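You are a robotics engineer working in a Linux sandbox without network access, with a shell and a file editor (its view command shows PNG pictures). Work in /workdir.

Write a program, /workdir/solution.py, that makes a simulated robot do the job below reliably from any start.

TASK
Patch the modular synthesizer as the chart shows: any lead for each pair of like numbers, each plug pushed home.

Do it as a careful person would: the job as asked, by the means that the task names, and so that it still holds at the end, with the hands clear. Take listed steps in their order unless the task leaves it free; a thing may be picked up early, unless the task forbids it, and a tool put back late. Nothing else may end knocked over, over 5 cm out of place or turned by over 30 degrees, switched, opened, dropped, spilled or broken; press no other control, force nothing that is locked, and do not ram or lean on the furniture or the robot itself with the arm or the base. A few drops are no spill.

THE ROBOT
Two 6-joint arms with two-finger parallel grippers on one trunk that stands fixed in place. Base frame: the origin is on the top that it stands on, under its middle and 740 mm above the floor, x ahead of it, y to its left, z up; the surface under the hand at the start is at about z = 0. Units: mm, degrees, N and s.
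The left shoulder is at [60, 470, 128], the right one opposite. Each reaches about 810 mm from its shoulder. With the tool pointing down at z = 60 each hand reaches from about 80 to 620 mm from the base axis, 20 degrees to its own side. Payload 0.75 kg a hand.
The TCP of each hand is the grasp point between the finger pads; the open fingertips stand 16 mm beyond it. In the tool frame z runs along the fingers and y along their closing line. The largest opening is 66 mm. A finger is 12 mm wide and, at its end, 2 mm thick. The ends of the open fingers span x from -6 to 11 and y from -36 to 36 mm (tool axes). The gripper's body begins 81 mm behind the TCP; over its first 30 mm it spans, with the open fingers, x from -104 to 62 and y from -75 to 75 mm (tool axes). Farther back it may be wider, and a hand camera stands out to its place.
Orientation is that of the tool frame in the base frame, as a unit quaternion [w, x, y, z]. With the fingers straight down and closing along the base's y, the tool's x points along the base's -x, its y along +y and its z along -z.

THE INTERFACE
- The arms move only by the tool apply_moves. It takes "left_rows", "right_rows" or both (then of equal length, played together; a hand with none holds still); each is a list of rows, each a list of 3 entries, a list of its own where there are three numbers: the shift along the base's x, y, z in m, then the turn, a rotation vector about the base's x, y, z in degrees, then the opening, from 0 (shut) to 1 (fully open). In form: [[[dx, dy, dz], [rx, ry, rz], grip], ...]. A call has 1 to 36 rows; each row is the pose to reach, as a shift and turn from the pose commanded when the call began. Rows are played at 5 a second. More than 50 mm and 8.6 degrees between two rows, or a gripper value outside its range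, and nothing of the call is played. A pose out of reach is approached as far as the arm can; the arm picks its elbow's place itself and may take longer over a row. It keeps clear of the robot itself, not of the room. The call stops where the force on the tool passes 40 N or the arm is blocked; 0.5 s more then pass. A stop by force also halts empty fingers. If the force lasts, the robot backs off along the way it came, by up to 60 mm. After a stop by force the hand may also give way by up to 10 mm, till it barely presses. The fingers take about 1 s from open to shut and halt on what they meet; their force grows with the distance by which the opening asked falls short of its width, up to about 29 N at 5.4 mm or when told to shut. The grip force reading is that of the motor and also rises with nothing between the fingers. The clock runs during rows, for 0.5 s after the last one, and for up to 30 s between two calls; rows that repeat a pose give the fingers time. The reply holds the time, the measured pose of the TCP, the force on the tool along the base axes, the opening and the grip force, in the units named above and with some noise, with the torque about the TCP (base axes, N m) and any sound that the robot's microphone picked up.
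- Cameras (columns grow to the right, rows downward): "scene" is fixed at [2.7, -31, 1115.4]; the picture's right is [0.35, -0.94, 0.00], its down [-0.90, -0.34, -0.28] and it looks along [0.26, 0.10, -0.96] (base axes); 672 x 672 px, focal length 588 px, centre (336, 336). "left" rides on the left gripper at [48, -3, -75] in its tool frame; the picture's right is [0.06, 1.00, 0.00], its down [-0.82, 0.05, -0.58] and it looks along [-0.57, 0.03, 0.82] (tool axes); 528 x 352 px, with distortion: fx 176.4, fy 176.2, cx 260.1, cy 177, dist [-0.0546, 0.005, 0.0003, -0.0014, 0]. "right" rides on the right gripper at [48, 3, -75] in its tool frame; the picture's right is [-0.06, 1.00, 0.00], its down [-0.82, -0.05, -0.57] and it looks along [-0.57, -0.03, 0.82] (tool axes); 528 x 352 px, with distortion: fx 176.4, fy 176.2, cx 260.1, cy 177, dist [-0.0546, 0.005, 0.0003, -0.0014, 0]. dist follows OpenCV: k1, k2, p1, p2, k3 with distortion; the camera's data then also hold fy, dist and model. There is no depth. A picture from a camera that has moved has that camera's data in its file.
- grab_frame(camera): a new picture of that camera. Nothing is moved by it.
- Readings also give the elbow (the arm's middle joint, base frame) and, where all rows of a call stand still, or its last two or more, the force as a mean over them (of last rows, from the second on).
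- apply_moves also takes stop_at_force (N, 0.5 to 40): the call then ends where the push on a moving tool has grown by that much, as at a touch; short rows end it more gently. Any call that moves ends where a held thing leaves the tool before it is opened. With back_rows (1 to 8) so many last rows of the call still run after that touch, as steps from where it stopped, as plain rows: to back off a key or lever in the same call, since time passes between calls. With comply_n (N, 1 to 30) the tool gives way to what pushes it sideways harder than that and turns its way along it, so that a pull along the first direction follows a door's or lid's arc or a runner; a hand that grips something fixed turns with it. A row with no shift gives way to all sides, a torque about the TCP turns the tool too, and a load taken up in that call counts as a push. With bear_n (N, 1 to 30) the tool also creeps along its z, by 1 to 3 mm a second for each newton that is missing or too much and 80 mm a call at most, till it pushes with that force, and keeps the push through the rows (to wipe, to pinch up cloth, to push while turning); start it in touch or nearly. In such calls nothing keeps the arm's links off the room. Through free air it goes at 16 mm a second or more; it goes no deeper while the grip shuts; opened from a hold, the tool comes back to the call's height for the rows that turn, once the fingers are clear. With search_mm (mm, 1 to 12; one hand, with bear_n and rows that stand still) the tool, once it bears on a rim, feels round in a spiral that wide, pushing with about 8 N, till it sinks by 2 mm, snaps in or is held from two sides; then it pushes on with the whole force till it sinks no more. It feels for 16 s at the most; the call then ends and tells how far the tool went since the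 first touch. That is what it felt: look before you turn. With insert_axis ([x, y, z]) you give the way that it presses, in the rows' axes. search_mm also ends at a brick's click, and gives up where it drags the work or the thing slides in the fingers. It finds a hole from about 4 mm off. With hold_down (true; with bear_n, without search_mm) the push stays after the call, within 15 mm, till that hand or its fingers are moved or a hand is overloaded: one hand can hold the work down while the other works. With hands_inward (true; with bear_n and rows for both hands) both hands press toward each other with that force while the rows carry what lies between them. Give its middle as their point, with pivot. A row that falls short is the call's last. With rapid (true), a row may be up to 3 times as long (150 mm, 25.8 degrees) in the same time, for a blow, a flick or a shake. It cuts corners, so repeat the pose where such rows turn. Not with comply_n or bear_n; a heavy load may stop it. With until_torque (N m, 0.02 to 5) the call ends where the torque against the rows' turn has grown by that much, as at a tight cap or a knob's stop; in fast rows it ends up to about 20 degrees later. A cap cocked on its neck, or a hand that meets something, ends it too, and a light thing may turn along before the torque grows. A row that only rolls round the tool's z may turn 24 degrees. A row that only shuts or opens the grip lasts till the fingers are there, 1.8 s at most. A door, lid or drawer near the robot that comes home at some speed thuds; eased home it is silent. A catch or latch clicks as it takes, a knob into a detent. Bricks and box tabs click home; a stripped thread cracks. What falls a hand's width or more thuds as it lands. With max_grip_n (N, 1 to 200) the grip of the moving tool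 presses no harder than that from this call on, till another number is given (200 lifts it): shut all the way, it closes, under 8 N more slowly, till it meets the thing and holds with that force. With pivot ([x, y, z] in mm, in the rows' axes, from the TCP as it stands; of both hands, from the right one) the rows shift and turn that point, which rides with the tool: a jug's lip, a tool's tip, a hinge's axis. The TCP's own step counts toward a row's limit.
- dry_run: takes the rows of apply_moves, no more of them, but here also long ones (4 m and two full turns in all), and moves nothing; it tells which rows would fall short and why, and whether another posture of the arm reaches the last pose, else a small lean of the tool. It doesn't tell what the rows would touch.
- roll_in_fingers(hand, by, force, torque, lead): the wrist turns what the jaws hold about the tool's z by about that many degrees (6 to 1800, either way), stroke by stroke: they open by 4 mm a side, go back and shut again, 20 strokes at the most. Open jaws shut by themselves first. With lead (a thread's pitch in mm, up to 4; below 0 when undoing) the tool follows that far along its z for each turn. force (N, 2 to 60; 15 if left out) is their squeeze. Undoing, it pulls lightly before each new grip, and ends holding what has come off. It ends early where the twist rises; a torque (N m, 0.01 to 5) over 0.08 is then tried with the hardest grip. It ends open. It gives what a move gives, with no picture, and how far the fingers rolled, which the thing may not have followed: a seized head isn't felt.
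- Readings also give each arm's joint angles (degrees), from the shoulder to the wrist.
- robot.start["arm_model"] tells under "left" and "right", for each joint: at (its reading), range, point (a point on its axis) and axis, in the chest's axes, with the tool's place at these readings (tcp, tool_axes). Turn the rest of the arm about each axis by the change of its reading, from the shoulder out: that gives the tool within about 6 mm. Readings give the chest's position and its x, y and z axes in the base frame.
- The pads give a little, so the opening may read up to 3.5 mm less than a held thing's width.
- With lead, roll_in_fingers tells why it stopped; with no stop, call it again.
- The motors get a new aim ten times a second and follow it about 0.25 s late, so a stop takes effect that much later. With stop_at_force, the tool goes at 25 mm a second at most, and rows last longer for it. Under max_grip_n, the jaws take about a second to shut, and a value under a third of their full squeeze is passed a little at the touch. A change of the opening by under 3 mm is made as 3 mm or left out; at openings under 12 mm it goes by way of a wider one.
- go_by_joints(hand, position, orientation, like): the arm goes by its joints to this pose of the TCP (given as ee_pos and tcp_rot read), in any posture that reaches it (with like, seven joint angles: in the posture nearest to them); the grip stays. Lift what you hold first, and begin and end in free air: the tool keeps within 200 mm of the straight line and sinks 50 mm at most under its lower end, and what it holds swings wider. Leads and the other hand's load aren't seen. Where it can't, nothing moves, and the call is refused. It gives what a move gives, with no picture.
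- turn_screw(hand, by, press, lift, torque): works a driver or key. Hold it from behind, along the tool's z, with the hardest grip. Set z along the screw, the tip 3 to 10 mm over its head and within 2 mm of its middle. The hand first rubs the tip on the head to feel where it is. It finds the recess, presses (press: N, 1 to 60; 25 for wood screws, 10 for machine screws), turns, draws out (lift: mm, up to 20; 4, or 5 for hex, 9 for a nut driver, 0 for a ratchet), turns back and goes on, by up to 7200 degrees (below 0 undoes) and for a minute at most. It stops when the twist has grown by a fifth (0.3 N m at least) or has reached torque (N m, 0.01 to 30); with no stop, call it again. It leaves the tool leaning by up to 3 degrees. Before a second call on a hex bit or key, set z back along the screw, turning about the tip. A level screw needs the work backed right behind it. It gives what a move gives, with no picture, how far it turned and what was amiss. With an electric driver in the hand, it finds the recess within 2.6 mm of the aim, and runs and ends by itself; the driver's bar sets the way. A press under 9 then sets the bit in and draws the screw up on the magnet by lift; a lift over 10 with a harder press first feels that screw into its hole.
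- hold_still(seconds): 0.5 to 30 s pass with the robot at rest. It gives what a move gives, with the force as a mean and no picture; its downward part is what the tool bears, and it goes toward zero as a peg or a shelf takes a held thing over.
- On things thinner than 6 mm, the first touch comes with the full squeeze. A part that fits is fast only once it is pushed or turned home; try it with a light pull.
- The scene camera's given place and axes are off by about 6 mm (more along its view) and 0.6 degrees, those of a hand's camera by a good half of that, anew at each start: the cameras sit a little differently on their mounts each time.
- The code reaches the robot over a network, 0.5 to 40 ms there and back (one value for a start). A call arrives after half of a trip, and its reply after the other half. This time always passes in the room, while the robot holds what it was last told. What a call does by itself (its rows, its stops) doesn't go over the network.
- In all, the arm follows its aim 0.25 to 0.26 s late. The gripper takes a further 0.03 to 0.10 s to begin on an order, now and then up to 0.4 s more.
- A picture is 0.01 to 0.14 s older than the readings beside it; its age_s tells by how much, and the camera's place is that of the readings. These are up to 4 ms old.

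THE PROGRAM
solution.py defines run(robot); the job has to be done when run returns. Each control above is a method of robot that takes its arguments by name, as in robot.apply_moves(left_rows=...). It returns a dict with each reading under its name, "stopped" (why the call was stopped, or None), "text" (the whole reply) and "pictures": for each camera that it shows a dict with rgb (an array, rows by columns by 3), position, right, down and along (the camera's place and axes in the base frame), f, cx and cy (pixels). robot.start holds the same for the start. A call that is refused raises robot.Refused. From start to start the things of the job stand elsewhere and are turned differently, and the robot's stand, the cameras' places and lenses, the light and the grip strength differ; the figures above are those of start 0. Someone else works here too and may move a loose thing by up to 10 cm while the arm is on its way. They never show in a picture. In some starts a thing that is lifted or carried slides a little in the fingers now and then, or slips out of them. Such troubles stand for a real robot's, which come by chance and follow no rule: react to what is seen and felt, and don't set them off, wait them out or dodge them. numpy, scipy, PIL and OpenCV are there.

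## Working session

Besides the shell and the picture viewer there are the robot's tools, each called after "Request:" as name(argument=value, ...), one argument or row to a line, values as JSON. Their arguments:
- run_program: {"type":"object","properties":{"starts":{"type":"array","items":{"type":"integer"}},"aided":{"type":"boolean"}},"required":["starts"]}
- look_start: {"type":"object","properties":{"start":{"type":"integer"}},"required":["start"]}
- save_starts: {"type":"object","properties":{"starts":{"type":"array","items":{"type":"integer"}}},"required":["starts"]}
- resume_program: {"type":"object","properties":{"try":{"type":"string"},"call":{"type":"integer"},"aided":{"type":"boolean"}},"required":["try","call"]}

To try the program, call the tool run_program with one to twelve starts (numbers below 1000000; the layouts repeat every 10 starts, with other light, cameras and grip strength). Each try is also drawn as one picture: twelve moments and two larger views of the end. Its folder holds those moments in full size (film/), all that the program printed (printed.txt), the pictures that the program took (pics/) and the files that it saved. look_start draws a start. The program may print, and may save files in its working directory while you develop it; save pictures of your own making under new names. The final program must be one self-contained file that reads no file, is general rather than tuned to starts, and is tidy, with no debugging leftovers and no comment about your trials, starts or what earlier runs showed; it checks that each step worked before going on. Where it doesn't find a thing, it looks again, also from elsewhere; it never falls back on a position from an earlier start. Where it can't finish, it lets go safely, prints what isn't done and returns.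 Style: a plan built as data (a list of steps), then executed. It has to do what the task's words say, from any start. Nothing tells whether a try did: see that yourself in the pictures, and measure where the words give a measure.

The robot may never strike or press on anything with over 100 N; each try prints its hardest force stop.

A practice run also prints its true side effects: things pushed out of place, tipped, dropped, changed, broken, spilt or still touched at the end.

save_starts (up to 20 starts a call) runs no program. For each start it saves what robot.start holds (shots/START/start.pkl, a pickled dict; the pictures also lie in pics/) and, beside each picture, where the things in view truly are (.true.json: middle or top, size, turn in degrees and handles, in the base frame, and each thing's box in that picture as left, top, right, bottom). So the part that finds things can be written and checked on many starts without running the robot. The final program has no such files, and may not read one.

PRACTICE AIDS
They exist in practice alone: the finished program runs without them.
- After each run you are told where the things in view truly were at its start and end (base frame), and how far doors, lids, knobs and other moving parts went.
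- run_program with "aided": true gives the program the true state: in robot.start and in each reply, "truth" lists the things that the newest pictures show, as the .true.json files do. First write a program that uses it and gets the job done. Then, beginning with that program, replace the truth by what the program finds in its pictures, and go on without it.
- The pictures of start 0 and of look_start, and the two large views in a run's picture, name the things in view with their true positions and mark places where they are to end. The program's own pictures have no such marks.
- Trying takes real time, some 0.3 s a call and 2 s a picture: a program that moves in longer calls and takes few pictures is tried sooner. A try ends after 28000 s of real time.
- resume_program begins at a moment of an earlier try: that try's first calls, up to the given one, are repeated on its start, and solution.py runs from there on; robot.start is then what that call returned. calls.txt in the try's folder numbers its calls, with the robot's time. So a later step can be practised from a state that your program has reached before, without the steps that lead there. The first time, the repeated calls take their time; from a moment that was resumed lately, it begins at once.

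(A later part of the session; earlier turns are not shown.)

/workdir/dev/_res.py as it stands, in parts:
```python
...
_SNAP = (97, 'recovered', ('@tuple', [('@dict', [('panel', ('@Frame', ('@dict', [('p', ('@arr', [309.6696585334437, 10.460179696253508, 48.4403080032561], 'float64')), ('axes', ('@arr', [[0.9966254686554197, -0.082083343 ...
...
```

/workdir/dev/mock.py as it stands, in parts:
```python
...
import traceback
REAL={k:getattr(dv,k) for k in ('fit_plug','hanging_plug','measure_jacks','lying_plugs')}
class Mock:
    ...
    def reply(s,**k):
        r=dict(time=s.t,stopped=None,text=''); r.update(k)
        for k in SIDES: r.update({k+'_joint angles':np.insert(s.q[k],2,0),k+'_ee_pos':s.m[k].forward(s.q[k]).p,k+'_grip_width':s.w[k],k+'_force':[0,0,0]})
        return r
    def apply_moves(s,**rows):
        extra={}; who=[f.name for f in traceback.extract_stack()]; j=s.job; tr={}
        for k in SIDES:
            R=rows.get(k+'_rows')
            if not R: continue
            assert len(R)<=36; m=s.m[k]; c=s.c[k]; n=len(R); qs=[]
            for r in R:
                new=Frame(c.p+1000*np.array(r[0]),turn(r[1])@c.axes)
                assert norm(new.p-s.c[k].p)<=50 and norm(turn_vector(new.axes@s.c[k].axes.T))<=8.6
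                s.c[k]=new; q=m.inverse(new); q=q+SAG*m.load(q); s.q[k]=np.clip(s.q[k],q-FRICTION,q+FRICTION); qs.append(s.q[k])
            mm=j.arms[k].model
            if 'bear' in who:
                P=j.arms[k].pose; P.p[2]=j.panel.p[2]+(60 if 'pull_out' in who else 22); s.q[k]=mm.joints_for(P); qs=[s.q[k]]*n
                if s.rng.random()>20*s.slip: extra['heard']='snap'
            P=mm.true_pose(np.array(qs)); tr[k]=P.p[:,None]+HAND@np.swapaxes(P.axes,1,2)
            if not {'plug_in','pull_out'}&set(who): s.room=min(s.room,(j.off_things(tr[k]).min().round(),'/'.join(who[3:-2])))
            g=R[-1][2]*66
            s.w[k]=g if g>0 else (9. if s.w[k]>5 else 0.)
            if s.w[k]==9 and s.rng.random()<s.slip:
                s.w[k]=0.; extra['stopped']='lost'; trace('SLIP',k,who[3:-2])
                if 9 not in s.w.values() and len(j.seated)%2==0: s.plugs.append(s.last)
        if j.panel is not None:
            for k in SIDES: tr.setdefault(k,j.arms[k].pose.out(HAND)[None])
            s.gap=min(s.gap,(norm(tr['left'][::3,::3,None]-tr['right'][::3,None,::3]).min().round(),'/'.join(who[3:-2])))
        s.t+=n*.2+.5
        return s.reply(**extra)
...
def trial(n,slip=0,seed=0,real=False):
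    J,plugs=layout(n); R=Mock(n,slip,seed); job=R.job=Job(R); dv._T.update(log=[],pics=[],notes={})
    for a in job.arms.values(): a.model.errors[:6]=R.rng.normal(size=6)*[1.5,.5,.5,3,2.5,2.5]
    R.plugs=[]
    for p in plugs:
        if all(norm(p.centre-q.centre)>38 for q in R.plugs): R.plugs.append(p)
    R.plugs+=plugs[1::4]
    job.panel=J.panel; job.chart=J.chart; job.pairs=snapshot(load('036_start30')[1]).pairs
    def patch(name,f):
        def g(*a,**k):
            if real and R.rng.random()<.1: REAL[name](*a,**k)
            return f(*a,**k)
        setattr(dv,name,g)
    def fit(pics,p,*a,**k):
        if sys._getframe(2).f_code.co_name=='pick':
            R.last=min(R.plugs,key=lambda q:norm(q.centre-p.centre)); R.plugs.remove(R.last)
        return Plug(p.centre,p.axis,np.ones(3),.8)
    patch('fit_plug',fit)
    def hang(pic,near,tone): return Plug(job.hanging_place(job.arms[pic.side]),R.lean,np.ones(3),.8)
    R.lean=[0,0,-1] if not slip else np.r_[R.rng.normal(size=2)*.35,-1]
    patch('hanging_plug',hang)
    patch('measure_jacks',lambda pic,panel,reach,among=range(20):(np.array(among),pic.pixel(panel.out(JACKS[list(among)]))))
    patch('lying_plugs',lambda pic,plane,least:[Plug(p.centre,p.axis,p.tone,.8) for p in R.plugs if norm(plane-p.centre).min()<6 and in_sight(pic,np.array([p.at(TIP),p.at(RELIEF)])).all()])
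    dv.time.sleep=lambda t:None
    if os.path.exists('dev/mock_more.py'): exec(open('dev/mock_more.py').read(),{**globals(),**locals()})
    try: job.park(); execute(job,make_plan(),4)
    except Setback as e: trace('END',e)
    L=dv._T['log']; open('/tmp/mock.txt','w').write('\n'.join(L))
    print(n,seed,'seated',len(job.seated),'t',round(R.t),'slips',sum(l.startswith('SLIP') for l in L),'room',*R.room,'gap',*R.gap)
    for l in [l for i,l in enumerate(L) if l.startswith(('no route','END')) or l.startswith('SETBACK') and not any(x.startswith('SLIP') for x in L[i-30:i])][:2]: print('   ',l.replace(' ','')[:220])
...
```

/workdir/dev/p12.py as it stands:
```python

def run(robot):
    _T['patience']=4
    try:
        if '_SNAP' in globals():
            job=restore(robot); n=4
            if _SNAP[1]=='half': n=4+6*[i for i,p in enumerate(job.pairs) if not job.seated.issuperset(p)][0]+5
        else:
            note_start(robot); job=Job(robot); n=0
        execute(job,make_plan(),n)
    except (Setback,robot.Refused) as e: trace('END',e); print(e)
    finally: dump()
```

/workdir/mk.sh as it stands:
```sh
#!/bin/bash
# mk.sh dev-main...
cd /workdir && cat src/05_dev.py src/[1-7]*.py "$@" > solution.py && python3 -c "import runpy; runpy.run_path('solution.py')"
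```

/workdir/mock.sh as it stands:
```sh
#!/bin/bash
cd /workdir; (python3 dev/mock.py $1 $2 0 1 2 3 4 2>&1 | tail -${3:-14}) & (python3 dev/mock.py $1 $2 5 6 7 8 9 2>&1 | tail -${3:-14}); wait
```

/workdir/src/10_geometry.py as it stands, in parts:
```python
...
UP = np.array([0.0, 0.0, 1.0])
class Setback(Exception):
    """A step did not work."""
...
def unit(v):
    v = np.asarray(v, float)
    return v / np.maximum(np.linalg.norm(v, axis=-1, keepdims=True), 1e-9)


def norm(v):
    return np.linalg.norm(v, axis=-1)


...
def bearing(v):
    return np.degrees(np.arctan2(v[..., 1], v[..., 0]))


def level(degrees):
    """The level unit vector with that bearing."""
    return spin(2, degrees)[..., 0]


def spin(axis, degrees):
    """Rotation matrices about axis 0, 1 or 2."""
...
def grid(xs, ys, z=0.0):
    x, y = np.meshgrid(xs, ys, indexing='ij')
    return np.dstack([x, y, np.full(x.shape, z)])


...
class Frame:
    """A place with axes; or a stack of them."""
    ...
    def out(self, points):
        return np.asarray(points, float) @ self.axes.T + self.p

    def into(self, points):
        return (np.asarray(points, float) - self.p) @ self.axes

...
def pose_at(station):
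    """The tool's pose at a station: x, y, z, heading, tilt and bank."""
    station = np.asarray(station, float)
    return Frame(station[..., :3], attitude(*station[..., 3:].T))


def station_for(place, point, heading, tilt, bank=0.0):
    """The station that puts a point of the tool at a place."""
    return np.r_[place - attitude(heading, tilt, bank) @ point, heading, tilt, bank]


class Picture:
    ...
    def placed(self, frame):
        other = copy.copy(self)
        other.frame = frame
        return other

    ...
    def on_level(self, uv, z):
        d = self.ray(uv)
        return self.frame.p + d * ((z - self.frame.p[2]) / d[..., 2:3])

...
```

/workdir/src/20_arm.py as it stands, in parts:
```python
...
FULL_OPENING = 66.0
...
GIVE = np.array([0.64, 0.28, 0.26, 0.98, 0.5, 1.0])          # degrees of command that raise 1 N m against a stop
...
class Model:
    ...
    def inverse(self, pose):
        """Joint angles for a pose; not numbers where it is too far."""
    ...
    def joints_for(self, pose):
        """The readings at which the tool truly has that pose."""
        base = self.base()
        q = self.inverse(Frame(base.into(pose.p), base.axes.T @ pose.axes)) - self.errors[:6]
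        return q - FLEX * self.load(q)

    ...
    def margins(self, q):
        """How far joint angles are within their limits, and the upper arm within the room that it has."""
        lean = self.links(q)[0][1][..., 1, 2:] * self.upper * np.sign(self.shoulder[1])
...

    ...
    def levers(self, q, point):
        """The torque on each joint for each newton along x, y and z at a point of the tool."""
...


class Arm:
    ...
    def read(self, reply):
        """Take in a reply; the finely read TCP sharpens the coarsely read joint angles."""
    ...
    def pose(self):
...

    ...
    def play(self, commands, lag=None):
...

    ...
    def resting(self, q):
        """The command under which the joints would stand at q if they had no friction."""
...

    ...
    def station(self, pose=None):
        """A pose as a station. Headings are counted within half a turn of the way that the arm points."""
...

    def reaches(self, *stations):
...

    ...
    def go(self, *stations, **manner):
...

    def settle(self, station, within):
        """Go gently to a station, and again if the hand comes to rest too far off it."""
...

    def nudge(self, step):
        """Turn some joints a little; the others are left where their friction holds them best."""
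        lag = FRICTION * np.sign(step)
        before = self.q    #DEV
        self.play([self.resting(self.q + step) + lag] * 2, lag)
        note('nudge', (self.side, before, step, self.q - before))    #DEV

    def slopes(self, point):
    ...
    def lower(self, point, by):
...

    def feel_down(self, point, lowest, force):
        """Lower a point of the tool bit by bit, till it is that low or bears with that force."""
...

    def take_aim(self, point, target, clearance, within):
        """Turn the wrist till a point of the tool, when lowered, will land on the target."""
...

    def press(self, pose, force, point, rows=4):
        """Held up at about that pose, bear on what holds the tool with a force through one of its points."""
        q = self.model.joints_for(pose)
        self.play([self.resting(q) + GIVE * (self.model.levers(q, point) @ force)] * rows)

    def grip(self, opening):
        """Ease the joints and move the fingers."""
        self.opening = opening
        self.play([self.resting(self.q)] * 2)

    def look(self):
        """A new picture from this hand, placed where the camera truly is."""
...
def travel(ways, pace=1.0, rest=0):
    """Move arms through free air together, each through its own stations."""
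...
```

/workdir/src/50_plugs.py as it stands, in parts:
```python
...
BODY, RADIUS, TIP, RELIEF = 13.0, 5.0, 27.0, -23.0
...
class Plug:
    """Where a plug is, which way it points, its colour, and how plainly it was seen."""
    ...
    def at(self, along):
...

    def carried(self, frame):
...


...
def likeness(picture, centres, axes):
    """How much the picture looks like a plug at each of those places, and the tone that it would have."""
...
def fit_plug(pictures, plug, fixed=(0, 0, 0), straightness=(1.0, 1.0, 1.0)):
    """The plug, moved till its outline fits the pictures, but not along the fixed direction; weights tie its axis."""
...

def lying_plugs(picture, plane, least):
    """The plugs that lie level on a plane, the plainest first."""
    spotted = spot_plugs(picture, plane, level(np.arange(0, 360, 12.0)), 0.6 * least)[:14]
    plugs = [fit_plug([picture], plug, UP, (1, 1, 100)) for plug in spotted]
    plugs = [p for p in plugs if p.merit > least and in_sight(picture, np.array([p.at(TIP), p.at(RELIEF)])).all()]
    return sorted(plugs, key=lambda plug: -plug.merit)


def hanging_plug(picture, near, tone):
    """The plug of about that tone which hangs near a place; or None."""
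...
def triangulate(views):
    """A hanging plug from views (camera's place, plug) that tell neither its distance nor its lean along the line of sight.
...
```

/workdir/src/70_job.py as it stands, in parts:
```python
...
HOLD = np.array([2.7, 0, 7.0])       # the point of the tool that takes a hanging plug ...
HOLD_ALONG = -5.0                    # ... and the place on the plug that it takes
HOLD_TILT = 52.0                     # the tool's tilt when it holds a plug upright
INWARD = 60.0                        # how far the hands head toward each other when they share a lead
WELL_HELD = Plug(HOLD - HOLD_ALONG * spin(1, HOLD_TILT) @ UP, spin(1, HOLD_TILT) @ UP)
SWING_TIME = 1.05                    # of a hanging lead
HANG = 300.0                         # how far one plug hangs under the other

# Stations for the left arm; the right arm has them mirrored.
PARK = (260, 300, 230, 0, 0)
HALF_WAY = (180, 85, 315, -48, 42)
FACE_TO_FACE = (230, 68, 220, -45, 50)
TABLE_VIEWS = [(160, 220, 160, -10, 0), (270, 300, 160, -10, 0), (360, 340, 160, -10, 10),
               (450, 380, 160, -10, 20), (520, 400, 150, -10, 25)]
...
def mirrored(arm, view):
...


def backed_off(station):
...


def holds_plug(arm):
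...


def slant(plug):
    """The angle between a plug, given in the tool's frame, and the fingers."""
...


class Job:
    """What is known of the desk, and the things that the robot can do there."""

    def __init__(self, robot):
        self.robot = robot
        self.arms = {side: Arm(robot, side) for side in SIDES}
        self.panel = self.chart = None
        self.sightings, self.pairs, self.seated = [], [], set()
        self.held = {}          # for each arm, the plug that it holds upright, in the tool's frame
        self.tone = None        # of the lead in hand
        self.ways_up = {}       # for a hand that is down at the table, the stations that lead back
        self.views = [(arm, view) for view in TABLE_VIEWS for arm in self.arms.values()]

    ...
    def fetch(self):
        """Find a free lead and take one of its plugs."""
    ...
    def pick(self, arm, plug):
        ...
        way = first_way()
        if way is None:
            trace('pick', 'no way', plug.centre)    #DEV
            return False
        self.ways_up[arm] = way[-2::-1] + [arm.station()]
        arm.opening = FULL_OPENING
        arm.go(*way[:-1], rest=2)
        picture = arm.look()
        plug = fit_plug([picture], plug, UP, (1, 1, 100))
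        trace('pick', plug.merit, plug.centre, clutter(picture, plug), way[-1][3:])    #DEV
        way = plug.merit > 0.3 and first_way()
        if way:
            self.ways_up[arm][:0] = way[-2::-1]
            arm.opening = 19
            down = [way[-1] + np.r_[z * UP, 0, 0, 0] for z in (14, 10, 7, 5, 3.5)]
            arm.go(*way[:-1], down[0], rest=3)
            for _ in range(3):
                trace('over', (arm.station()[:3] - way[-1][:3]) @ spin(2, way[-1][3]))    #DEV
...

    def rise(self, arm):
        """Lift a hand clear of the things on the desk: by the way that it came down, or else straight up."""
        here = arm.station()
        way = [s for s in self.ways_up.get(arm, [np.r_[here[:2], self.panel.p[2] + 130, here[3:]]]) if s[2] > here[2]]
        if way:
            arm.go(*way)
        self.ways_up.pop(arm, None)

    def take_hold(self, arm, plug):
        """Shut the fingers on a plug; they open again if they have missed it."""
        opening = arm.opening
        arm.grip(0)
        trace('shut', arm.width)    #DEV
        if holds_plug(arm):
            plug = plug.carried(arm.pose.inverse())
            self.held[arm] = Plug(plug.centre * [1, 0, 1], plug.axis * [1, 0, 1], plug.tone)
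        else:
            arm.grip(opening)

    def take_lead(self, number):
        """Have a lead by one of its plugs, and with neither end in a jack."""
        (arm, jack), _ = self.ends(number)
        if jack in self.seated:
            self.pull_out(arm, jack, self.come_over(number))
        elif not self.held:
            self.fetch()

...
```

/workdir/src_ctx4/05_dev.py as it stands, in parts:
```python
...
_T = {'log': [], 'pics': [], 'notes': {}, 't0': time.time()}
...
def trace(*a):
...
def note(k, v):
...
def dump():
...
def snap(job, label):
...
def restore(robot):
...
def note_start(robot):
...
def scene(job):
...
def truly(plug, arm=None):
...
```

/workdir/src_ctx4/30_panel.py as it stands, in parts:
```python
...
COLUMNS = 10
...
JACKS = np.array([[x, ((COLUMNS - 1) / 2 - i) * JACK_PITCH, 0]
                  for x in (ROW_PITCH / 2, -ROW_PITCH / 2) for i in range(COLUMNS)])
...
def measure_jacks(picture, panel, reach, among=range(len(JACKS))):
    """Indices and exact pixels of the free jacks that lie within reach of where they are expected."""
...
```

View /workdir/v/m.png

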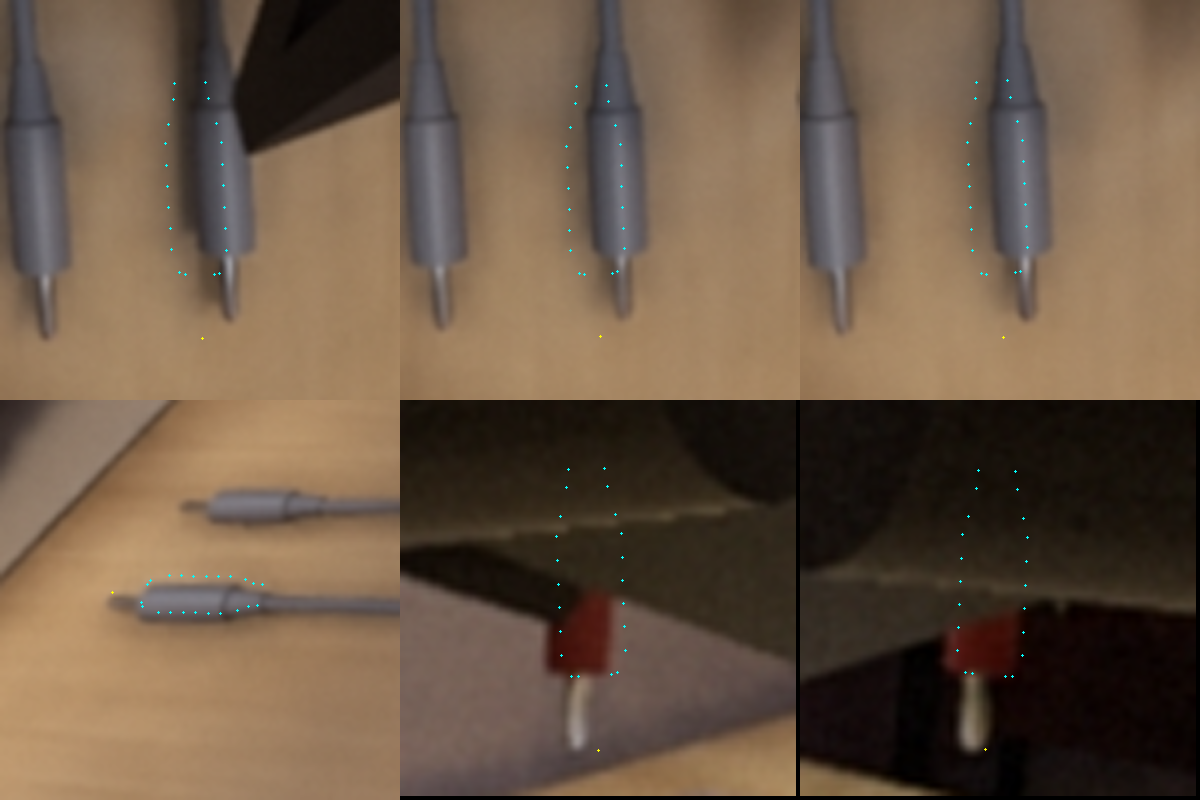

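```bash
cd /workdir && cp -r src src_ctx5 && sed -n 1,112p src/30_panel.py; grep -h '^free' runs/037_start3[013]/trace.txt | awk -F']' '{n=split($1,a,","); printf "%d ", n}'
```

```text
# ---------------------------------------------------------------- the synthesizer

# The panel's frame lies on its face, amid the jacks: x toward the knobs, y to the left.
COLUMNS = 10
JACK_PITCH, ROW_PITCH = 32.0, 40.0
JACKS = np.array([[x, ((COLUMNS - 1) / 2 - i) * JACK_PITCH, 0]
                  for x in (ROW_PITCH / 2, -ROW_PITCH / 2) for i in range(COLUMNS)])
CASE_FRONT, CASE_BACK, CASE_HALF_WIDTH, CASE_HEIGHT = -50.0, 102.0, 173.0, 52.0
KNOB_ROW = 64.0
MODULE_COLOURS = np.array([[205, 170, 40], [120, 180, 140], [215, 135, 85], [125, 160, 210], [200, 195, 200]], float)


def disc_filter(step):
    """Answers to the dark disc round a jack."""
    t = np.arange(-9, 9.01, step)
    r = np.hypot(*np.meshgrid(t, t))
    disc, around = (r > 3.5) & (r < 6.3), (r > 6.7) & (r < 9)
    return (around / around.sum() - disc / disc.sum()).astype(np.float32)


def find_jacks(picture, height):
    """Find the grid of jacks anywhere in a picture: their indices and pixels, or None."""
    plane = grid(np.arange(60, 520.0), np.arange(-340, 340.0), height)
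    image = picture.sample(plane)
    score = cv2.filter2D(np.log(image.max(2).astype(np.float32) + 30), -1, disc_filter(1))
    score[ndi.minimum_filter(image.max(2), 17) == 0] = 0
    spots = np.argwhere((score == ndi.maximum_filter(score, 15)) & (score > 0.2))
    spots = spots[np.argsort(-score[tuple(spots.T)])[:45]]
    flat, layout = spots @ [1, 1j], JACKS[:, :2] @ [1, 1j]
    smooth = cv2.blur(image, (7, 7)) + 1.0
    wanted = np.repeat(MODULE_COLOURS / MODULE_COLOURS.sum(1, keepdims=True), 2, axis=0)
    design = np.c_[JACKS[:, :2], np.ones(len(JACKS))]
    probes = (np.array([-42, -6, 36, KNOB_ROW, 80])[:, None] + ROW_PITCH / 2) / ROW_PITCH
    best, found, seen = 16.0, None, set()
    for a, b in itertools.permutations(flat, 2):
        scale = (b - a) / (1j * JACK_PITCH)
        if not (0.8 < abs(scale) < 1.2 and abs(np.angle(scale)) < 1.0):
            continue
        for anchor in layout:
            guess = a + (layout - anchor) * scale
            for _ in range(3):
                gaps = np.abs(guess[:, None] - flat)
                hit, nearest = gaps.min(1) < 7, gaps.argmin(1)
                if min(hit[:COLUMNS].sum(), hit[COLUMNS:].sum()) < 2:
                    break
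                guess = design @ np.linalg.lstsq(design[hit], flat[nearest[hit]], rcond=None)[0]
            else:
                key = tuple(np.where(hit, nearest, -1))
                if key in seen:
                    continue
                seen.add(key)
                at = guess[COLUMNS:] + (guess[:COLUMNS] - guess[COLUMNS:]) * probes
                colour = smooth[np.clip(at.real.astype(int), 0, plane.shape[0] - 1),
                                np.clip(at.imag.astype(int), 0, plane.shape[1] - 1)]
                value = colour.max(2)
                like = np.exp(-(norm(colour / colour.sum(2, keepdims=True) - wanted) / 0.08) ** 2) * (value > 50)
                merit = (hit * np.tile(like[1], 2)).sum() + like[[0, 2, 4]].sum() + ((value[3] < 0.6 * value[2]) * like[2]).sum()
                if merit > best:
                    best, found = merit, (np.flatnonzero(hit), picture.pixel(plane[tuple(spots[nearest[hit]].T)]))
    return found


def measure_jacks(picture, panel, reach, among=range(len(JACKS))):
    """Indices and exact pixels of the free jacks that lie within reach of where they are expected."""
    step, disc = 0.25, disc_filter(0.25)
    offsets = np.arange(-reach - 9, reach + 9.01, step)
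    value = picture.rgb.max(2).astype(np.float32)
    indices, pixels = [], []
    for k in among:
        sight = panel.out(JACKS[k]) - picture.frame.p
        if -sight[2] / (sight @ sight) < 0.0018 or not picture.shows(panel.out(JACKS[k] + grid([-7, 7], [-7, 7]))).all():
            continue
        patch = picture.sample(panel.out(JACKS[k] + grid(offsets, offsets)), value, cv2.INTER_CUBIC)
        bright = np.percentile(patch, 90) + 1
        top = peak(cv2.matchTemplate(patch, disc, cv2.TM_CCORR) / bright)
        if top is None or top[1] < 0.25:
            continue
        i, j = np.round(top[0]).astype(int)
        if np.percentile(patch[i:i + len(disc), j:j + len(disc)][disc > 0], 5) > 0.4 * bright:
            indices.append(k)
            pixels.append(picture.pixel(panel.out(JACKS[k] + np.r_[top[0] * step - reach, 0])))
    return np.array(indices, int), np.array(pixels).reshape(-1, 2)


def resect(picture, points, pixels, stiffness=0.01):
    """The picture, placed so that those points fall on those pixels."""
    def moved(x):
        return picture.placed(Frame(picture.frame.p + x[:3], turn(x[3:]) @ picture.frame.axes))

    fit = least_squares(lambda x: np.r_[(moved(x).pixel(points) - pixels).ravel(), x * stiffness],
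                        np.zeros(6), loss='soft_l1', f_scale=0.5)
    return moved(fit.x)


def sharpen(picture, panel, indices, pixels):
    """From some roughly found jacks to all that can be measured exactly; None if they don't fit the grid."""
    for reach in (5, 2, None):
        if len(indices) < 5 or np.ptp(JACKS[indices, 0]) == 0:
            return None
        picture = resect(picture, panel.out(JACKS[indices]), pixels)
        if reach:
            indices, pixels = measure_jacks(picture, panel, reach)
    good = norm(picture.pixel(panel.out(JACKS[indices])) - pixels) < 0.5
    return (indices[good], pixels[good]) if good.sum() >= max(5, 0.7 * len(good)) else None


def level_fit(local, world):
    """The level frame that best takes the local points to the others."""
    a, b = local - local.mean(0), world - world.mean(0)
    axes = spin(2, np.degrees(np.angle(np.sum((b[:, :2] @ [1, 1j]) * (a[:, :2] @ [1, -1j])))))
17 19 16 18 15 17 15 16 14 14 12 12 10 10 9 8 4 8 4 8 20 16 17 16 19 14 19 14 17 14 16 13 16 12 11 11 9 7 7 5 19 16 19 17 18 14 17 14 17 14 15 13 15 13 11 13 9 12 7 9 
```

```bash
cd /workdir && python3 - <<'E'
import re
def sub(f,a,b,n=1):
    s=open(f).read(); assert s.count(a)>=1,(f,a[:60]); open(f,'w').write(s.replace(a,b) if n==0 else s.replace(a,b,n))
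def between(f,a,b,new):
    s=open(f).read(); i=s.index(a); j=s.index(b,i) if b else len(s); open(f,'w').write(s[:i]+new+s[j:])
open('dev/ed.py','w').write('''def sub(f,a,b,n=1):
    s=open(f).read(); assert s.count(a)>=1,(f,a[:60]); open(f,'w').write(s.replace(a,b) if n==0 else s.replace(a,b,n))
def between(f,a,b,new):
    s=open(f).read(); i=s.index(a); j=s.index(b,i) if b else len(s); open(f,'w').write(s[:i]+new+s[j:])
G,A,PA,CH,V,RO,J=['src/%s.py'%n for n in '10_geometry 20_arm 30_panel 40_chart 50_plugs 60_room 70_job'.split()]
''')
V='src/50_plugs.py'; J='src/70_job.py'; A='src/20_arm.py'
sub(V,'def lying_plugs(','''def refit_plug(picture, plug, shifts, fixed, straightness):
    """The plug, fitted anew from where the picture shows it best among some shifted places."""
    merits = likeness(picture, plug.centre + shifts, plug.axis)[0] * np.exp(-(norm(shifts) / 25) ** 2) + 1e-6
    weights = merits ** 4 * (norm(shifts - shifts[merits.argmax()]) < 6)
    return fit_plug([picture], Plug(plug.centre + weights @ shifts / weights.sum(), plug.axis), fixed, straightness)


def lying_plugs(''')
between(A,'    def press(','    def grip(','''    def press(self, pose, point, forces):
        """Held up at about that pose, bear through a point of the tool on what holds it, with a force for each row."""
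        q = self.model.joints_for(pose)
        self.play(self.resting(q) + GIVE * (forces @ self.model.levers(q, point).T))

''')
sub(A,"        before = self.q    #DEV\n","")
sub(A,"        note('nudge', (self.side, before, step, self.q - before))    #DEV\n","")
sub(J,'''HANG = 300.0                         # how far one plug hangs under the other
''','''HANG, HANG_BACKWARD = (55, -300), (-25, -383)    # how far ahead of one plug, and over it, the other one hangs

# Forces down a plug, each with the sideways force by which it is rocked meanwhile.
PUSHES = [(10, 0), (19, 0), (21, 4), (24, 6), (28, 8)]
SHOULDER_PUSHES = [(10, 0), (20, 0), (26, 5), (31, 8), (33, 10)]
PULLS = [(-8, 0), (-14, 3), (-20, 5), (-26, 6), (-32, 6)]
ROCKING = np.vstack([level(np.arange(0, 361, 36.0)), np.zeros((3, 3))])
''')
sub(J,"FACE_TO_FACE = (230, 68, 220, -45, 50)\n","LOOKING, SHOWING = (230, 58, 255, -45, 50), (230, 58, 215, -45, 50)\n")
sub(J,'''        self.sightings, self.pairs, self.seated = [], [], set()
''','''        self.sightings, self.pairs = [], []
        self.plugged = {}       # for each jack with a plug in it, whether that has snapped home
''')
sub(J,"        plug = fit_plug([picture], plug, UP, (1, 1, 100))\n","        plug = refit_plug(picture, plug, grid(np.arange(-14, 15.0), np.arange(-14, 15.0)).reshape(-1, 3), UP, (1, 1, 100))\n")
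between(J,'    def rise(','    def take_hold(','''    def rise(self, arm):
        """Lift a hand clear of the things on the desk: by the way that it came down, or else straight up."""
        here, height = arm.station(), self.panel.p[2] + 130
        tops = [np.r_[here[:2], height, here[3:] * shrink] for shrink in ([1, 1, 1], [0.5, 0.7, 0], [0, 0.3, 0])]
        way = self.ways_up.get(arm) or [next(filter(arm.reaches, tops), tops[0])]
        way = [station for station in way if station[2] > here[2]]
        if way:
            arm.go(*way)
        self.ways_up.pop(arm, None)

''')
between(J,'    def take_lead(',None,'''    def take_lead(self, _):
        if not self.held:
            self.fetch()

    # ------------------------------------------------------------ a plug for each hand

    def hanging_place(self, arm):
        """Where this hand takes a hanging plug."""
        return np.array([165.0, -50.0 * arm.sense, self.panel.p[2] + 105])

    def aloft(self, arm):
        """The station from which the far plug of the lead in this hand hangs at the other hand's hanging place."""
        heading = -INWARD * arm.sense
        (ahead, over), tilt = (HANG, 35) if slant(self.held[arm]) > 0 else (HANG_BACKWARD, 60)
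        return station_for(self.hanging_place(self.other(arm)) - over * UP - ahead * level(heading), HOLD, heading, tilt)

    def beside(self, arm, place, ahead, aside, above, tilt=HOLD_TILT):
        """A station near a hanging plug."""
        heading = -INWARD * arm.sense
        return station_for(place + spin(2, heading) @ [ahead, aside * arm.sense, above], HOLD, heading, tilt)

    def calm(self, arm, place):
        """Put the shut fingers in the way of the lead that swings about there, and draw them back gently."""
        def poke(*depths):
            return [self.beside(arm, place, depth, 0, 45, 66) for depth in depths]

        arm.opening = 0
        arm.go(*poke(-60, 30), rest=8)
        arm.go(*poke(*np.arange(27, -25, -3.0), -45))
        arm.opening = FULL_OPENING

    def watch(self, arm, station, near):
        """A view of the plug that hangs about there, as the mean over one swing, or None; and how far it swings."""
        arm.go(station, rest=3)
        pictures = []
        for pause in (0, SWING_TIME / 3, SWING_TIME / 3):
            time.sleep(pause)
            pictures.append(arm.look())
        eye = pictures[0].frame.p
        seen = [plug for plug in (hanging_plug(picture, near, self.tone) for picture in pictures) if plug]
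        note('hang', ([p.n for p in pictures], near, self.tone))    #DEV
        if len(seen) < 2:
            return None, np.inf
        places = eye + unit([plug.centre - eye for plug in seen]) * norm(near - eye)
        mean = Plug(places.mean(0), np.mean([plug.axis for plug in seen], axis=0), seen[0].tone)
        return (eye, mean), norm(places - mean.centre).max()

    def find_hanging(self, arm):
        """Bring the hanging plug to rest, and measure from two sides where it is."""
        place = usual = self.hanging_place(arm)
        for back, allowed in ((45, 3), (60, 4), (80, 6), (45, 6)):
            self.calm(arm, place)
            front, swing = self.watch(arm, self.beside(arm, place, -back, 0, 70), place)
            side, other_swing = self.watch(arm, self.beside(arm, place, -back, 70, 80), front[1].centre if front else place)
            if not (front and side):
                continue
            plug, doubt = triangulate([front, side])
            trace('hangs', plug.centre - usual, np.degrees(plug.axis @ spin(2, -INWARD * arm.sense))[:2], swing, other_swing, doubt, truly(plug))    #DEV
            if doubt < 3 and norm((plug.centre - usual) / [65, 65, 45]) < 1:
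                place = plug.centre
                if max(swing, other_swing) < allowed:
                    return plug
        raise Setback('no plug is seen hanging still')

    def ways_to_hanging(self, arm, plug):
        """Ways to take a hanging plug. A steep hand is banked, so that its bracket passes beside the cord."""
        for share, inward in itertools.product((1, 0.5), (INWARD, 45, 30, 75)):
            heading = -inward * arm.sense
            x, y, z = plug.axis @ spin(2, heading)
            tilt, bank = HOLD_TILT + share * np.degrees(np.arcsin(x)), np.degrees(np.arctan2(y, -z))
            tilt, bank = (np.clip(tilt, 47, 78), np.clip(bank, -12, 12)) if tilt > 42 else (max(tilt, 20), np.copysign(22, bank))
            grasp = station_for(plug.at(HOLD_ALONG), HOLD, heading, tilt, bank)
            yield [self.beside(arm, plug.centre, -45, 0, 20), grasp - np.r_[30 * level(heading), 0, 0, 0], grasp]

    def take_hanging(self, arm):
        """Take the hanging plug so that it can be put in upright."""
        plug = self.find_hanging(arm)
        for way in self.ways_to_hanging(arm, plug):
            if arm.reaches(*way, mirrored(arm, HALF_WAY)):
                arm.go(*way[:-1])
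                arm.settle(way[-1], 2.0)
                self.take_hold(arm, plug)
                break
        if arm not in self.held:
            raise Setback('the fingers have missed the hanging plug')
        snap(self, 'one')    #DEV
        travel({arm: [mirrored(arm, HALF_WAY)] for arm in self.held})

    def take_other_end(self, _):
        """Let the lead hang from one hand, and take its far plug with the other."""
        if len(self.held) == 2:
            return
        first, = self.held
        second = self.other(first)
        ready = self.beside(second, self.hanging_place(second), -110, 0, 60)
        if first.pose.p[2] < 400:
            travel({first: [mirrored(first, (290, 250, 380, -40, 10)), mirrored(first, (210, 160, 460, -55, 30)), self.aloft(first)],
                    second: [mirrored(second, PARK), mirrored(second, (230, 170, 230, -30, 15)), ready]})
        else:
            travel({first: [first.station(), self.aloft(first)], second: [second.station() - np.r_[40 * level(ready[3]), 0, 0, 0], ready]})
        if not holds_plug(first):
            raise Setback('the lead has slipped out')
        self.take_hanging(second)

    def take_anew(self, arm):
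        """Let this hand's plug hang from the other hand, and take it again."""
        other = self.other(arm)
        release = station_for(self.hanging_place(arm) + (30 if slant(self.held[arm]) > 0 else 70) * UP, HOLD, -INWARD * arm.sense, 65)
        travel({arm: [mirrored(arm, HALF_WAY), release], other: [mirrored(other, HALF_WAY), self.aloft(other)]})
        arm.grip(FULL_OPENING)
        del self.held[arm]
        self.take_other_end(None)

    def check_holds(self, _):
        """Let each hand look at the other's plug. One that sits badly is taken anew."""
        for _ in range(4):
            if all(map(sits_well, self.held.values())):
                self.look_at_holds()
            badly = [arm for arm, plug in self.held.items() if not sits_well(plug)]
            if not badly:
                snap(self, 'both')    #DEV
                return
            trace('ANEW', badly[0].side, slant(self.held[badly[0]]))    #DEV
            self.take_anew(badly[0])
        raise Setback('a plug sits badly in the fingers')

    def look_at_holds(self):
        pictures = {}
        for arm in self.held:
            travel({arm: [mirrored(arm, LOOKING)], self.other(arm): [mirrored(self.other(arm), SHOWING)]}, rest=2)
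            picture = arm.look()
            self.check_hold(arm, picture)
            pictures[arm] = picture.placed(self.other(arm).pose.inverse() @ picture.frame)
        for arm, picture in pictures.items():
            plug = self.held[self.other(arm)]
            note('face', (picture.n, picture.frame.p, picture.frame.axes, plug.centre, plug.axis, self.held[arm].tone))    #DEV

    def check_hold(self, arm, picture):
        """Measure anew, with the hand's own camera, how far along the plug the fingers hold it."""
        was, camera = self.held[arm], arm.model.camera()
        if not holds_plug(arm):
            raise Setback('a plug has slipped out')
        plug = refit_plug(picture.placed(camera), was, np.outer(np.arange(-12, 12.1, 0.5), was.axis),
                          np.cross(was.axis, [0, 1, 0]), (100, 1, 100))
        trace('hold', plug.merit, plug.at(HOLD_ALONG) - HOLD, plug.centre - was.centre, slant(plug), plug.axis[1], arm.width, truly(plug.carried(arm.pose)))    #DEV
        note('hold', (picture.n, was.centre, was.axis, plug.centre, plug.axis, self.tone))    #DEV
        self.held[arm] = plug

    # ------------------------------------------------------------ plugging in

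    def ends(self, number):
        """The arm and the jack for each end of a pair, in the order of plugging in: back row and outer side first."""
        ends = zip(self.arms.values(), sorted(self.pairs[number], key=lambda k: -JACKS[k, 1]))
        return sorted(ends, key=lambda end: (end[1] >= COLUMNS, -end[0].sense * JACKS[end[1], 1]))

    def ends_home(self, number):
        """How many ends of a pair, in their order, have snapped home."""
        return len(list(itertools.takewhile(self.plugged.get, [jack for _, jack in self.ends(number)])))

    def check_panel(self, _=None):
        """Look down on the jacks with both hands."""
        travel({arm: [np.r_[self.panel.out([-30, 100 * arm.sense, 150]), -15 * arm.sense, 15, 0]] for arm in self.arms.values()}, rest=2)
        for arm in self.arms.values():
            picture = arm.look()
            indices, pixels = measure_jacks(picture, self.panel, 6)
            trace('free', indices, (picture.on_level(pixels, self.panel.p[2]) - self.panel.out(JACKS[indices])).mean(0) if len(indices) else '')    #DEV

    def over_jack(self, arm, place, heading):
        """The station that holds this hand's plug upright with its tip at a place."""
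        plug = self.held.get(arm, WELL_HELD)
        return station_for(place, plug.at(TIP), heading, slant(plug), -np.degrees(np.clip(plug.axis[1], -0.04, 0.04)))

    def heading_for(self, arm, place, skew=5):
        """A heading that much askew to the rows, or as near to that as the arm reaches with its wrist well bent."""
        for tried in sorted(range(-19, 46, 4), key=lambda angle: abs(angle - skew)):
            heading = bearing(self.panel.axes[:, 0]) - tried * arm.sense
            q = arm.model.joints_for(pose_at([self.over_jack(arm, place + z * UP, heading) for z in (110, -25)]))
            if q[:, 4].min() > 25 and arm.model.margins(q).min() > 1:
                return heading
        raise Setback('a jack is out of reach')

    def come_over(self, end, other_end):
        """Bring one hand over its jack, and the other to wait beside it."""
        (a, j), (b, k) = end, other_end
        place = self.panel.out(JACKS[j])
        wait = self.panel.out([JACKS[k, 0] + 30, JACKS[j, 1] + b.sense * max(175, abs(JACKS[j, 1] - JACKS[k, 1])), 0])
        heading, aside = self.heading_for(a, place), self.heading_for(b, wait, 21)
        trace('patch', j, k, bearing(self.panel.axes[:, 0]), heading, aside)    #DEV
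        travel({a: [self.over_jack(a, place + z * UP, heading) for z in (110, 50)],
                b: [self.over_jack(b, wait + z * UP, aside) for z in (110, 70)]})

    def feel_for_jack(self, arm, place, heading):
        """Dip the plug at the likeliest spot, again and again, till its tip sinks in. Tells whether it did."""
        frame, tip = Frame(place, spin(2, heading)), self.held[arm].at(TIP)
        spots = grid(np.arange(-8, 8.1, 0.5), np.arange(-4, 4.1, 0.5))
        chance = (1 + norm(spots / [3.5, 1.4, 1]) ** 2) ** -2.0
        for _ in range(10):
            aim = spots.reshape(-1, 3)[ndi.gaussian_filter(chance, 2).argmax()]
            arm.take_aim(tip, frame.out(aim), 3, 0.5)
            arm.lower(tip, max(frame.into(arm.pose.out(tip))[2] - 2.5, 1.8))
            arm.feel_down(tip, place[2] - 4.5, 6)
            landed = frame.into(arm.pose.out(tip))
            trace('peck', aim[:2], landed, arm.force)    #DEV
            note('peck', (len(_T['pics']), place, heading, landed, arm.force))    #DEV
            if landed[2] < -3:
                return True
            chance *= 1 - 0.9 * np.exp(-(norm((spots - landed)[..., :2]) / 1.4) ** 4)
            arm.lower(tip, -8)
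        return False

    def bear(self, arm, heading, pushes, far_enough):
        """Push a plug down, or pull it up, with rising force and without canting it. Tells whether it snapped."""
        plug, sideways = self.held[arm], np.zeros(3)
        start = arm.pose.out(plug.at(TIP))
        for force, rocking in pushes:
            upright = pose_at(self.over_jack(arm, np.r_[start[:2], arm.pose.out(plug.at(TIP))[2]], heading))
            arm.press(upright, plug.at(BODY), sideways - force * UP + (rocking * ROCKING if rocking else np.zeros((4, 3))))
            sideways += 0.5 * arm.force * [1, 1, 0]
            moved, snapped = arm.pose.out(plug.at(TIP)) - start, 'snap' in arm.reply.get('heard', '')
            trace('push', force, moved @ spin(2, heading), arm.station()[5], arm.force, arm.reply.get('heard'), truly(self.held[arm].carried(arm.pose), arm))    #DEV
            if snapped or abs(moved[2]) > far_enough or norm(moved[:2]) > 7:
                break
        arm.press(arm.pose, HOLD, np.zeros((2, 3)))
        return snapped

    def take_standing(self, arm, place, heading, height):
        """Shut the fingers, that high over the panel, on a plug that stands in its jack. Tells whether one does."""
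        grasp = station_for(place + height * UP, HOLD, heading, HOLD_TILT)
        arm.opening = 22
        arm.go(backed_off(grasp))
        arm.settle(grasp, 1.5)
        arm.grip(0)
        self.held[arm] = Plug(place + BODY * UP, -UP).carried(arm.pose.inverse())
        return arm.width > 2

    def let_go(self, arm):
        arm.grip(22)
        del self.held[arm]
        arm.go(backed_off(arm.station()), rest=1)

    def plug_in(self, arm, jack):
        """Find the jack with the plug's tip and push the plug home; by its shoulder, if it slides in the fingers."""
        heading = self.heading_for(arm, self.panel.out(JACKS[jack]))
        for _ in range(2):
            place = self.panel.out(JACKS[jack])
            arm.go(self.over_jack(arm, place + (12 if jack < COLUMNS else 9) * UP, heading), rest=2)
            picture = arm.look()
            self.check_hold(arm, picture)
            note('hover', (picture.n, jack, self.held[arm].centre, self.held[arm].axis))    #DEV
            indices, pixels = measure_jacks(picture, self.panel, 5, [jack])
            if len(indices):
                trace('jack', picture.on_level(pixels[0], place[2]) - place)    #DEV
                place = picture.on_level(pixels[0], place[2])
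            if self.feel_for_jack(arm, place, heading):
                break
        else:
            raise Setback('a plug does not find its jack')
        self.plugged[jack] = self.bear(arm, heading, PUSHES, 13)
        self.let_go(arm)
        trace('seated', jack, self.plugged[jack])    #DEV
        if not self.plugged.pop(jack):
            if self.take_standing(arm, place, heading, 45):
                self.plugged[jack] = self.bear(arm, heading, SHOULDER_PUSHES, 20)
            self.let_go(arm)
        else:
            self.plugged[jack] = True
        if not self.plugged.get(jack):
            raise Setback('a plug has not snapped home')
        self.rise(arm)
        arm.opening = FULL_OPENING
        arm.go(mirrored(arm, (250, 170, 230, 0, 15)), mirrored(arm, PARK))

    def pull_out(self, arm, jack):
        place = self.panel.out(JACKS[jack])
        heading = self.heading_for(arm, place)
        if not self.take_standing(arm, place, heading, BODY - HOLD_ALONG + 2):
            del self.plugged[jack]
        elif holds_plug(arm):
            self.bear(arm, heading, PULLS, 14)
        if holds_plug(arm) and arm.pose.out(self.held[arm].at(TIP))[2] > place[2] - 2:
            del self.plugged[jack]
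        else:
            self.let_go(arm)
        self.rise(arm)

    def free_lead(self, number):
        """Take out again a lead that an earlier attempt has left half plugged in."""
        ends = self.ends(number)
        for end, other_end in (ends[::-1], ends):
            if end[1] in self.plugged:
                self.come_over(end, other_end)
                self.pull_out(*end)

    def plug_first(self, number):
        self.come_over(*self.ends(number))
        self.plug_in(*self.ends(number)[0])
        snap(self, 'half')    #DEV

    def plug_second(self, number):
        _, (arm, jack) = self.ends(number)
        if arm not in self.held:
            raise Setback('the free end of a lead is not in hand')
        place = self.panel.out(JACKS[jack])
        arm.go(self.over_jack(arm, place + 60 * UP, self.heading_for(arm, place)))
        self.plug_in(arm, jack)
        scene(self)    #DEV
        snap(self, 'done')    #DEV

    # ------------------------------------------------------------ after a setback

    def recover(self):
        """Find out what the hands still hold, and lift them clear."""
        for arm in self.arms.values():
            arm.grip(0 if arm in self.held and holds_plug(arm) else max(arm.width, 22))
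            if not holds_plug(arm):
                self.held.pop(arm, None)
            self.rise(arm)


# ---------------------------------------------------------------- the plan

# A step is needed till so many ends of its pair are home. After a setback, work goes on from the step called restart.
Step = collections.namedtuple('Step', 'action subject ends restart')
PATCHING = [(Job.free_lead, 2), (Job.take_lead, 1), (Job.take_other_end, 1), (Job.check_holds, 1),
            (Job.check_panel, 1), (Job.plug_first, 1), (Job.plug_second, 2)]
TRIES = 8


def make_plan():
    survey = [(Job.park, None), (Job.get_bearings, 'left'), (Job.get_bearings, 'right'), (Job.read_chart, None)]
    plan = [Step(action, subject, None, n) for n, (action, subject) in enumerate(survey)]
    for number in range(COLUMNS):
        plan += [Step(action, number, ends, len(plan)) for action, ends in PATCHING]
    return plan


def execute(job, plan, n=0):
    setbacks = collections.Counter()
    while n < len(plan):
        step = plan[n]
        try:
            if step.ends is None or job.ends_home(step.subject) < step.ends:
                step.action(job, step.subject)
            n += 1
        except (Setback, job.robot.Refused) as trouble:
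            trace('SETBACK', step.action.__name__, step.subject, trouble)    #DEV
            scene(job)    #DEV
            setbacks[step.restart] += 1
            if setbacks[step.restart] == TRIES or sum(setbacks.values()) > _T.get('patience', 99):
                raise
            job.recover()
            snap(job, 'recovered')    #DEV
            n = step.restart
''')
sub('dev/mock.py','job.seated','job.plugged',0); sub('dev/mock.py','j.seated','j.plugged',0)
sub('dev/mock.py',"    patch('fit_plug',fit)","    patch('refit_plug',fit)")
sub('dev/mock.py',"('fit_plug',","('refit_plug',")
open('dev/p12.py','w').write('''
def run(robot):
    _T['patience']=4
    try:
        if '_SNAP' in globals():
            job=restore(robot); n=4
            if _SNAP[1]=='half': n=4+7*[i for i in range(10) if job.ends_home(i)<2][0]+6
        else:
            note_start(robot); job=Job(robot); n=0
        execute(job,make_plan(),n)
    except (Setback,robot.Refused) as e: trace('END',e); print(e)
    finally: dump()
''')
E
./mk.sh dev/p12.py && ./mock.sh 0.0 0
```

```text
Traceback (most recent call last):
  File "/workdir/dev/mock.py", line 75, in <module>
    for n in sys.argv[3:]: trial(int(n),float(sys.argv[1]),int(sys.argv[2])+int(n),sys.argv[1]=='0.0')
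                           ~~~~~^^^^^^^^^^^^^^^^^^^^^^^^^^^^^^^^^^^^^^^^^^^^^^^^^^^^^^^^^^^^^^^^^^^^^^
  File "/workdir/dev/mock.py", line 69, in trial
    try: job.park(); execute(job,make_plan(),4)
                     ~~~~~~~^^^^^^^^^^^^^^^^^^^
  File "src/70_job.py", line 578, in execute
    step.action(job, step.subject)
    ~~~~~~~~~~~^^^^^^^^^^^^^^^^^^^
  File "src/70_job.py", line 352, in check_holds
    if all(map(sits_well, self.held.values())):
               ^^^^^^^^^
NameError: name 'sits_well' is not defined
Traceback (most recent call last):
  File "/workdir/dev/mock.py", line 75, in <module>
    for n in sys.argv[3:]: trial(int(n),float(sys.argv[1]),int(sys.argv[2])+int(n),sys.argv[1]=='0.0')
                           ~~~~~^^^^^^^^^^^^^^^^^^^^^^^^^^^^^^^^^^^^^^^^^^^^^^^^^^^^^^^^^^^^^^^^^^^^^^
  File "/workdir/dev/mock.py", line 69, in trial
    try: job.park(); execute(job,make_plan(),4)
                     ~~~~~~~^^^^^^^^^^^^^^^^^^^
  File "src/70_job.py", line 578, in execute
    step.action(job, step.subject)
    ~~~~~~~~~~~^^^^^^^^^^^^^^^^^^^
  File "src/70_job.py", line 352, in check_holds
    if all(map(sits_well, self.held.values())):
               ^^^^^^^^^
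NameError: name 'sits_well' is not defined
```

```bash
cd /workdir && python3 - <<'E'
exec(open('dev/ed.py').read())
sub(J,'''class Job:''','''def sits_well(plug):
    return 44 < slant(plug) < 59


class Job:''')
E
./mk.sh dev/p12.py && ./mock.sh 0.0 0 2>&1 | cut -c1-230
```

```text
0 0 seated 20 t 780 slips 0 room 35.0 take_lead/fetch/pick/go/travel gap 43.0 plug_first/come_over/travel
1 1 seated 20 t 770 slips 0 room 25.0 take_lead/fetch/pick/feel_down/lower/nudge/play gap 46.0 plug_first/come_over/travel
2 2 seated 20 t 809 slips 0 room 3.0 take_lead/fetch/pick/feel_down/lower/nudge/play gap 48.0 check_panel/travel
3 3 seated 20 t 771 slips 0 room 24.0 take_lead/fetch/pick/go/travel gap 40.0 plug_first/plug_in/go/travel
4 4 seated 20 t 774 slips 0 room 31.0 take_lead/fetch/pick/feel_down/lower/nudge/play gap 51.0 check_panel/travel
5 5 seated 20 t 770 slips 0 room 33.0 take_lead/fetch/pick/go/travel gap 51.0 check_panel/travel
6 6 seated 20 t 769 slips 0 room 16.0 take_lead/fetch/pick/go/travel gap 46.0 check_panel/travel
7 7 seated 20 t 772 slips 0 room 30.0 take_lead/fetch/pick/feel_down/lower/nudge/play gap 43.0 plug_first/plug_in/go/travel
8 8 seated 20 t 817 slips 0 room 9.0 take_lead/fetch/pick/feel_down/lower/nudge/play gap 50.0 check_panel/travel
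9 9 seated 20 t 779 slips 0 room 45.0 take_lead/fetch/pick/go/travel gap 46.0 plug_first/come_over/travel
```

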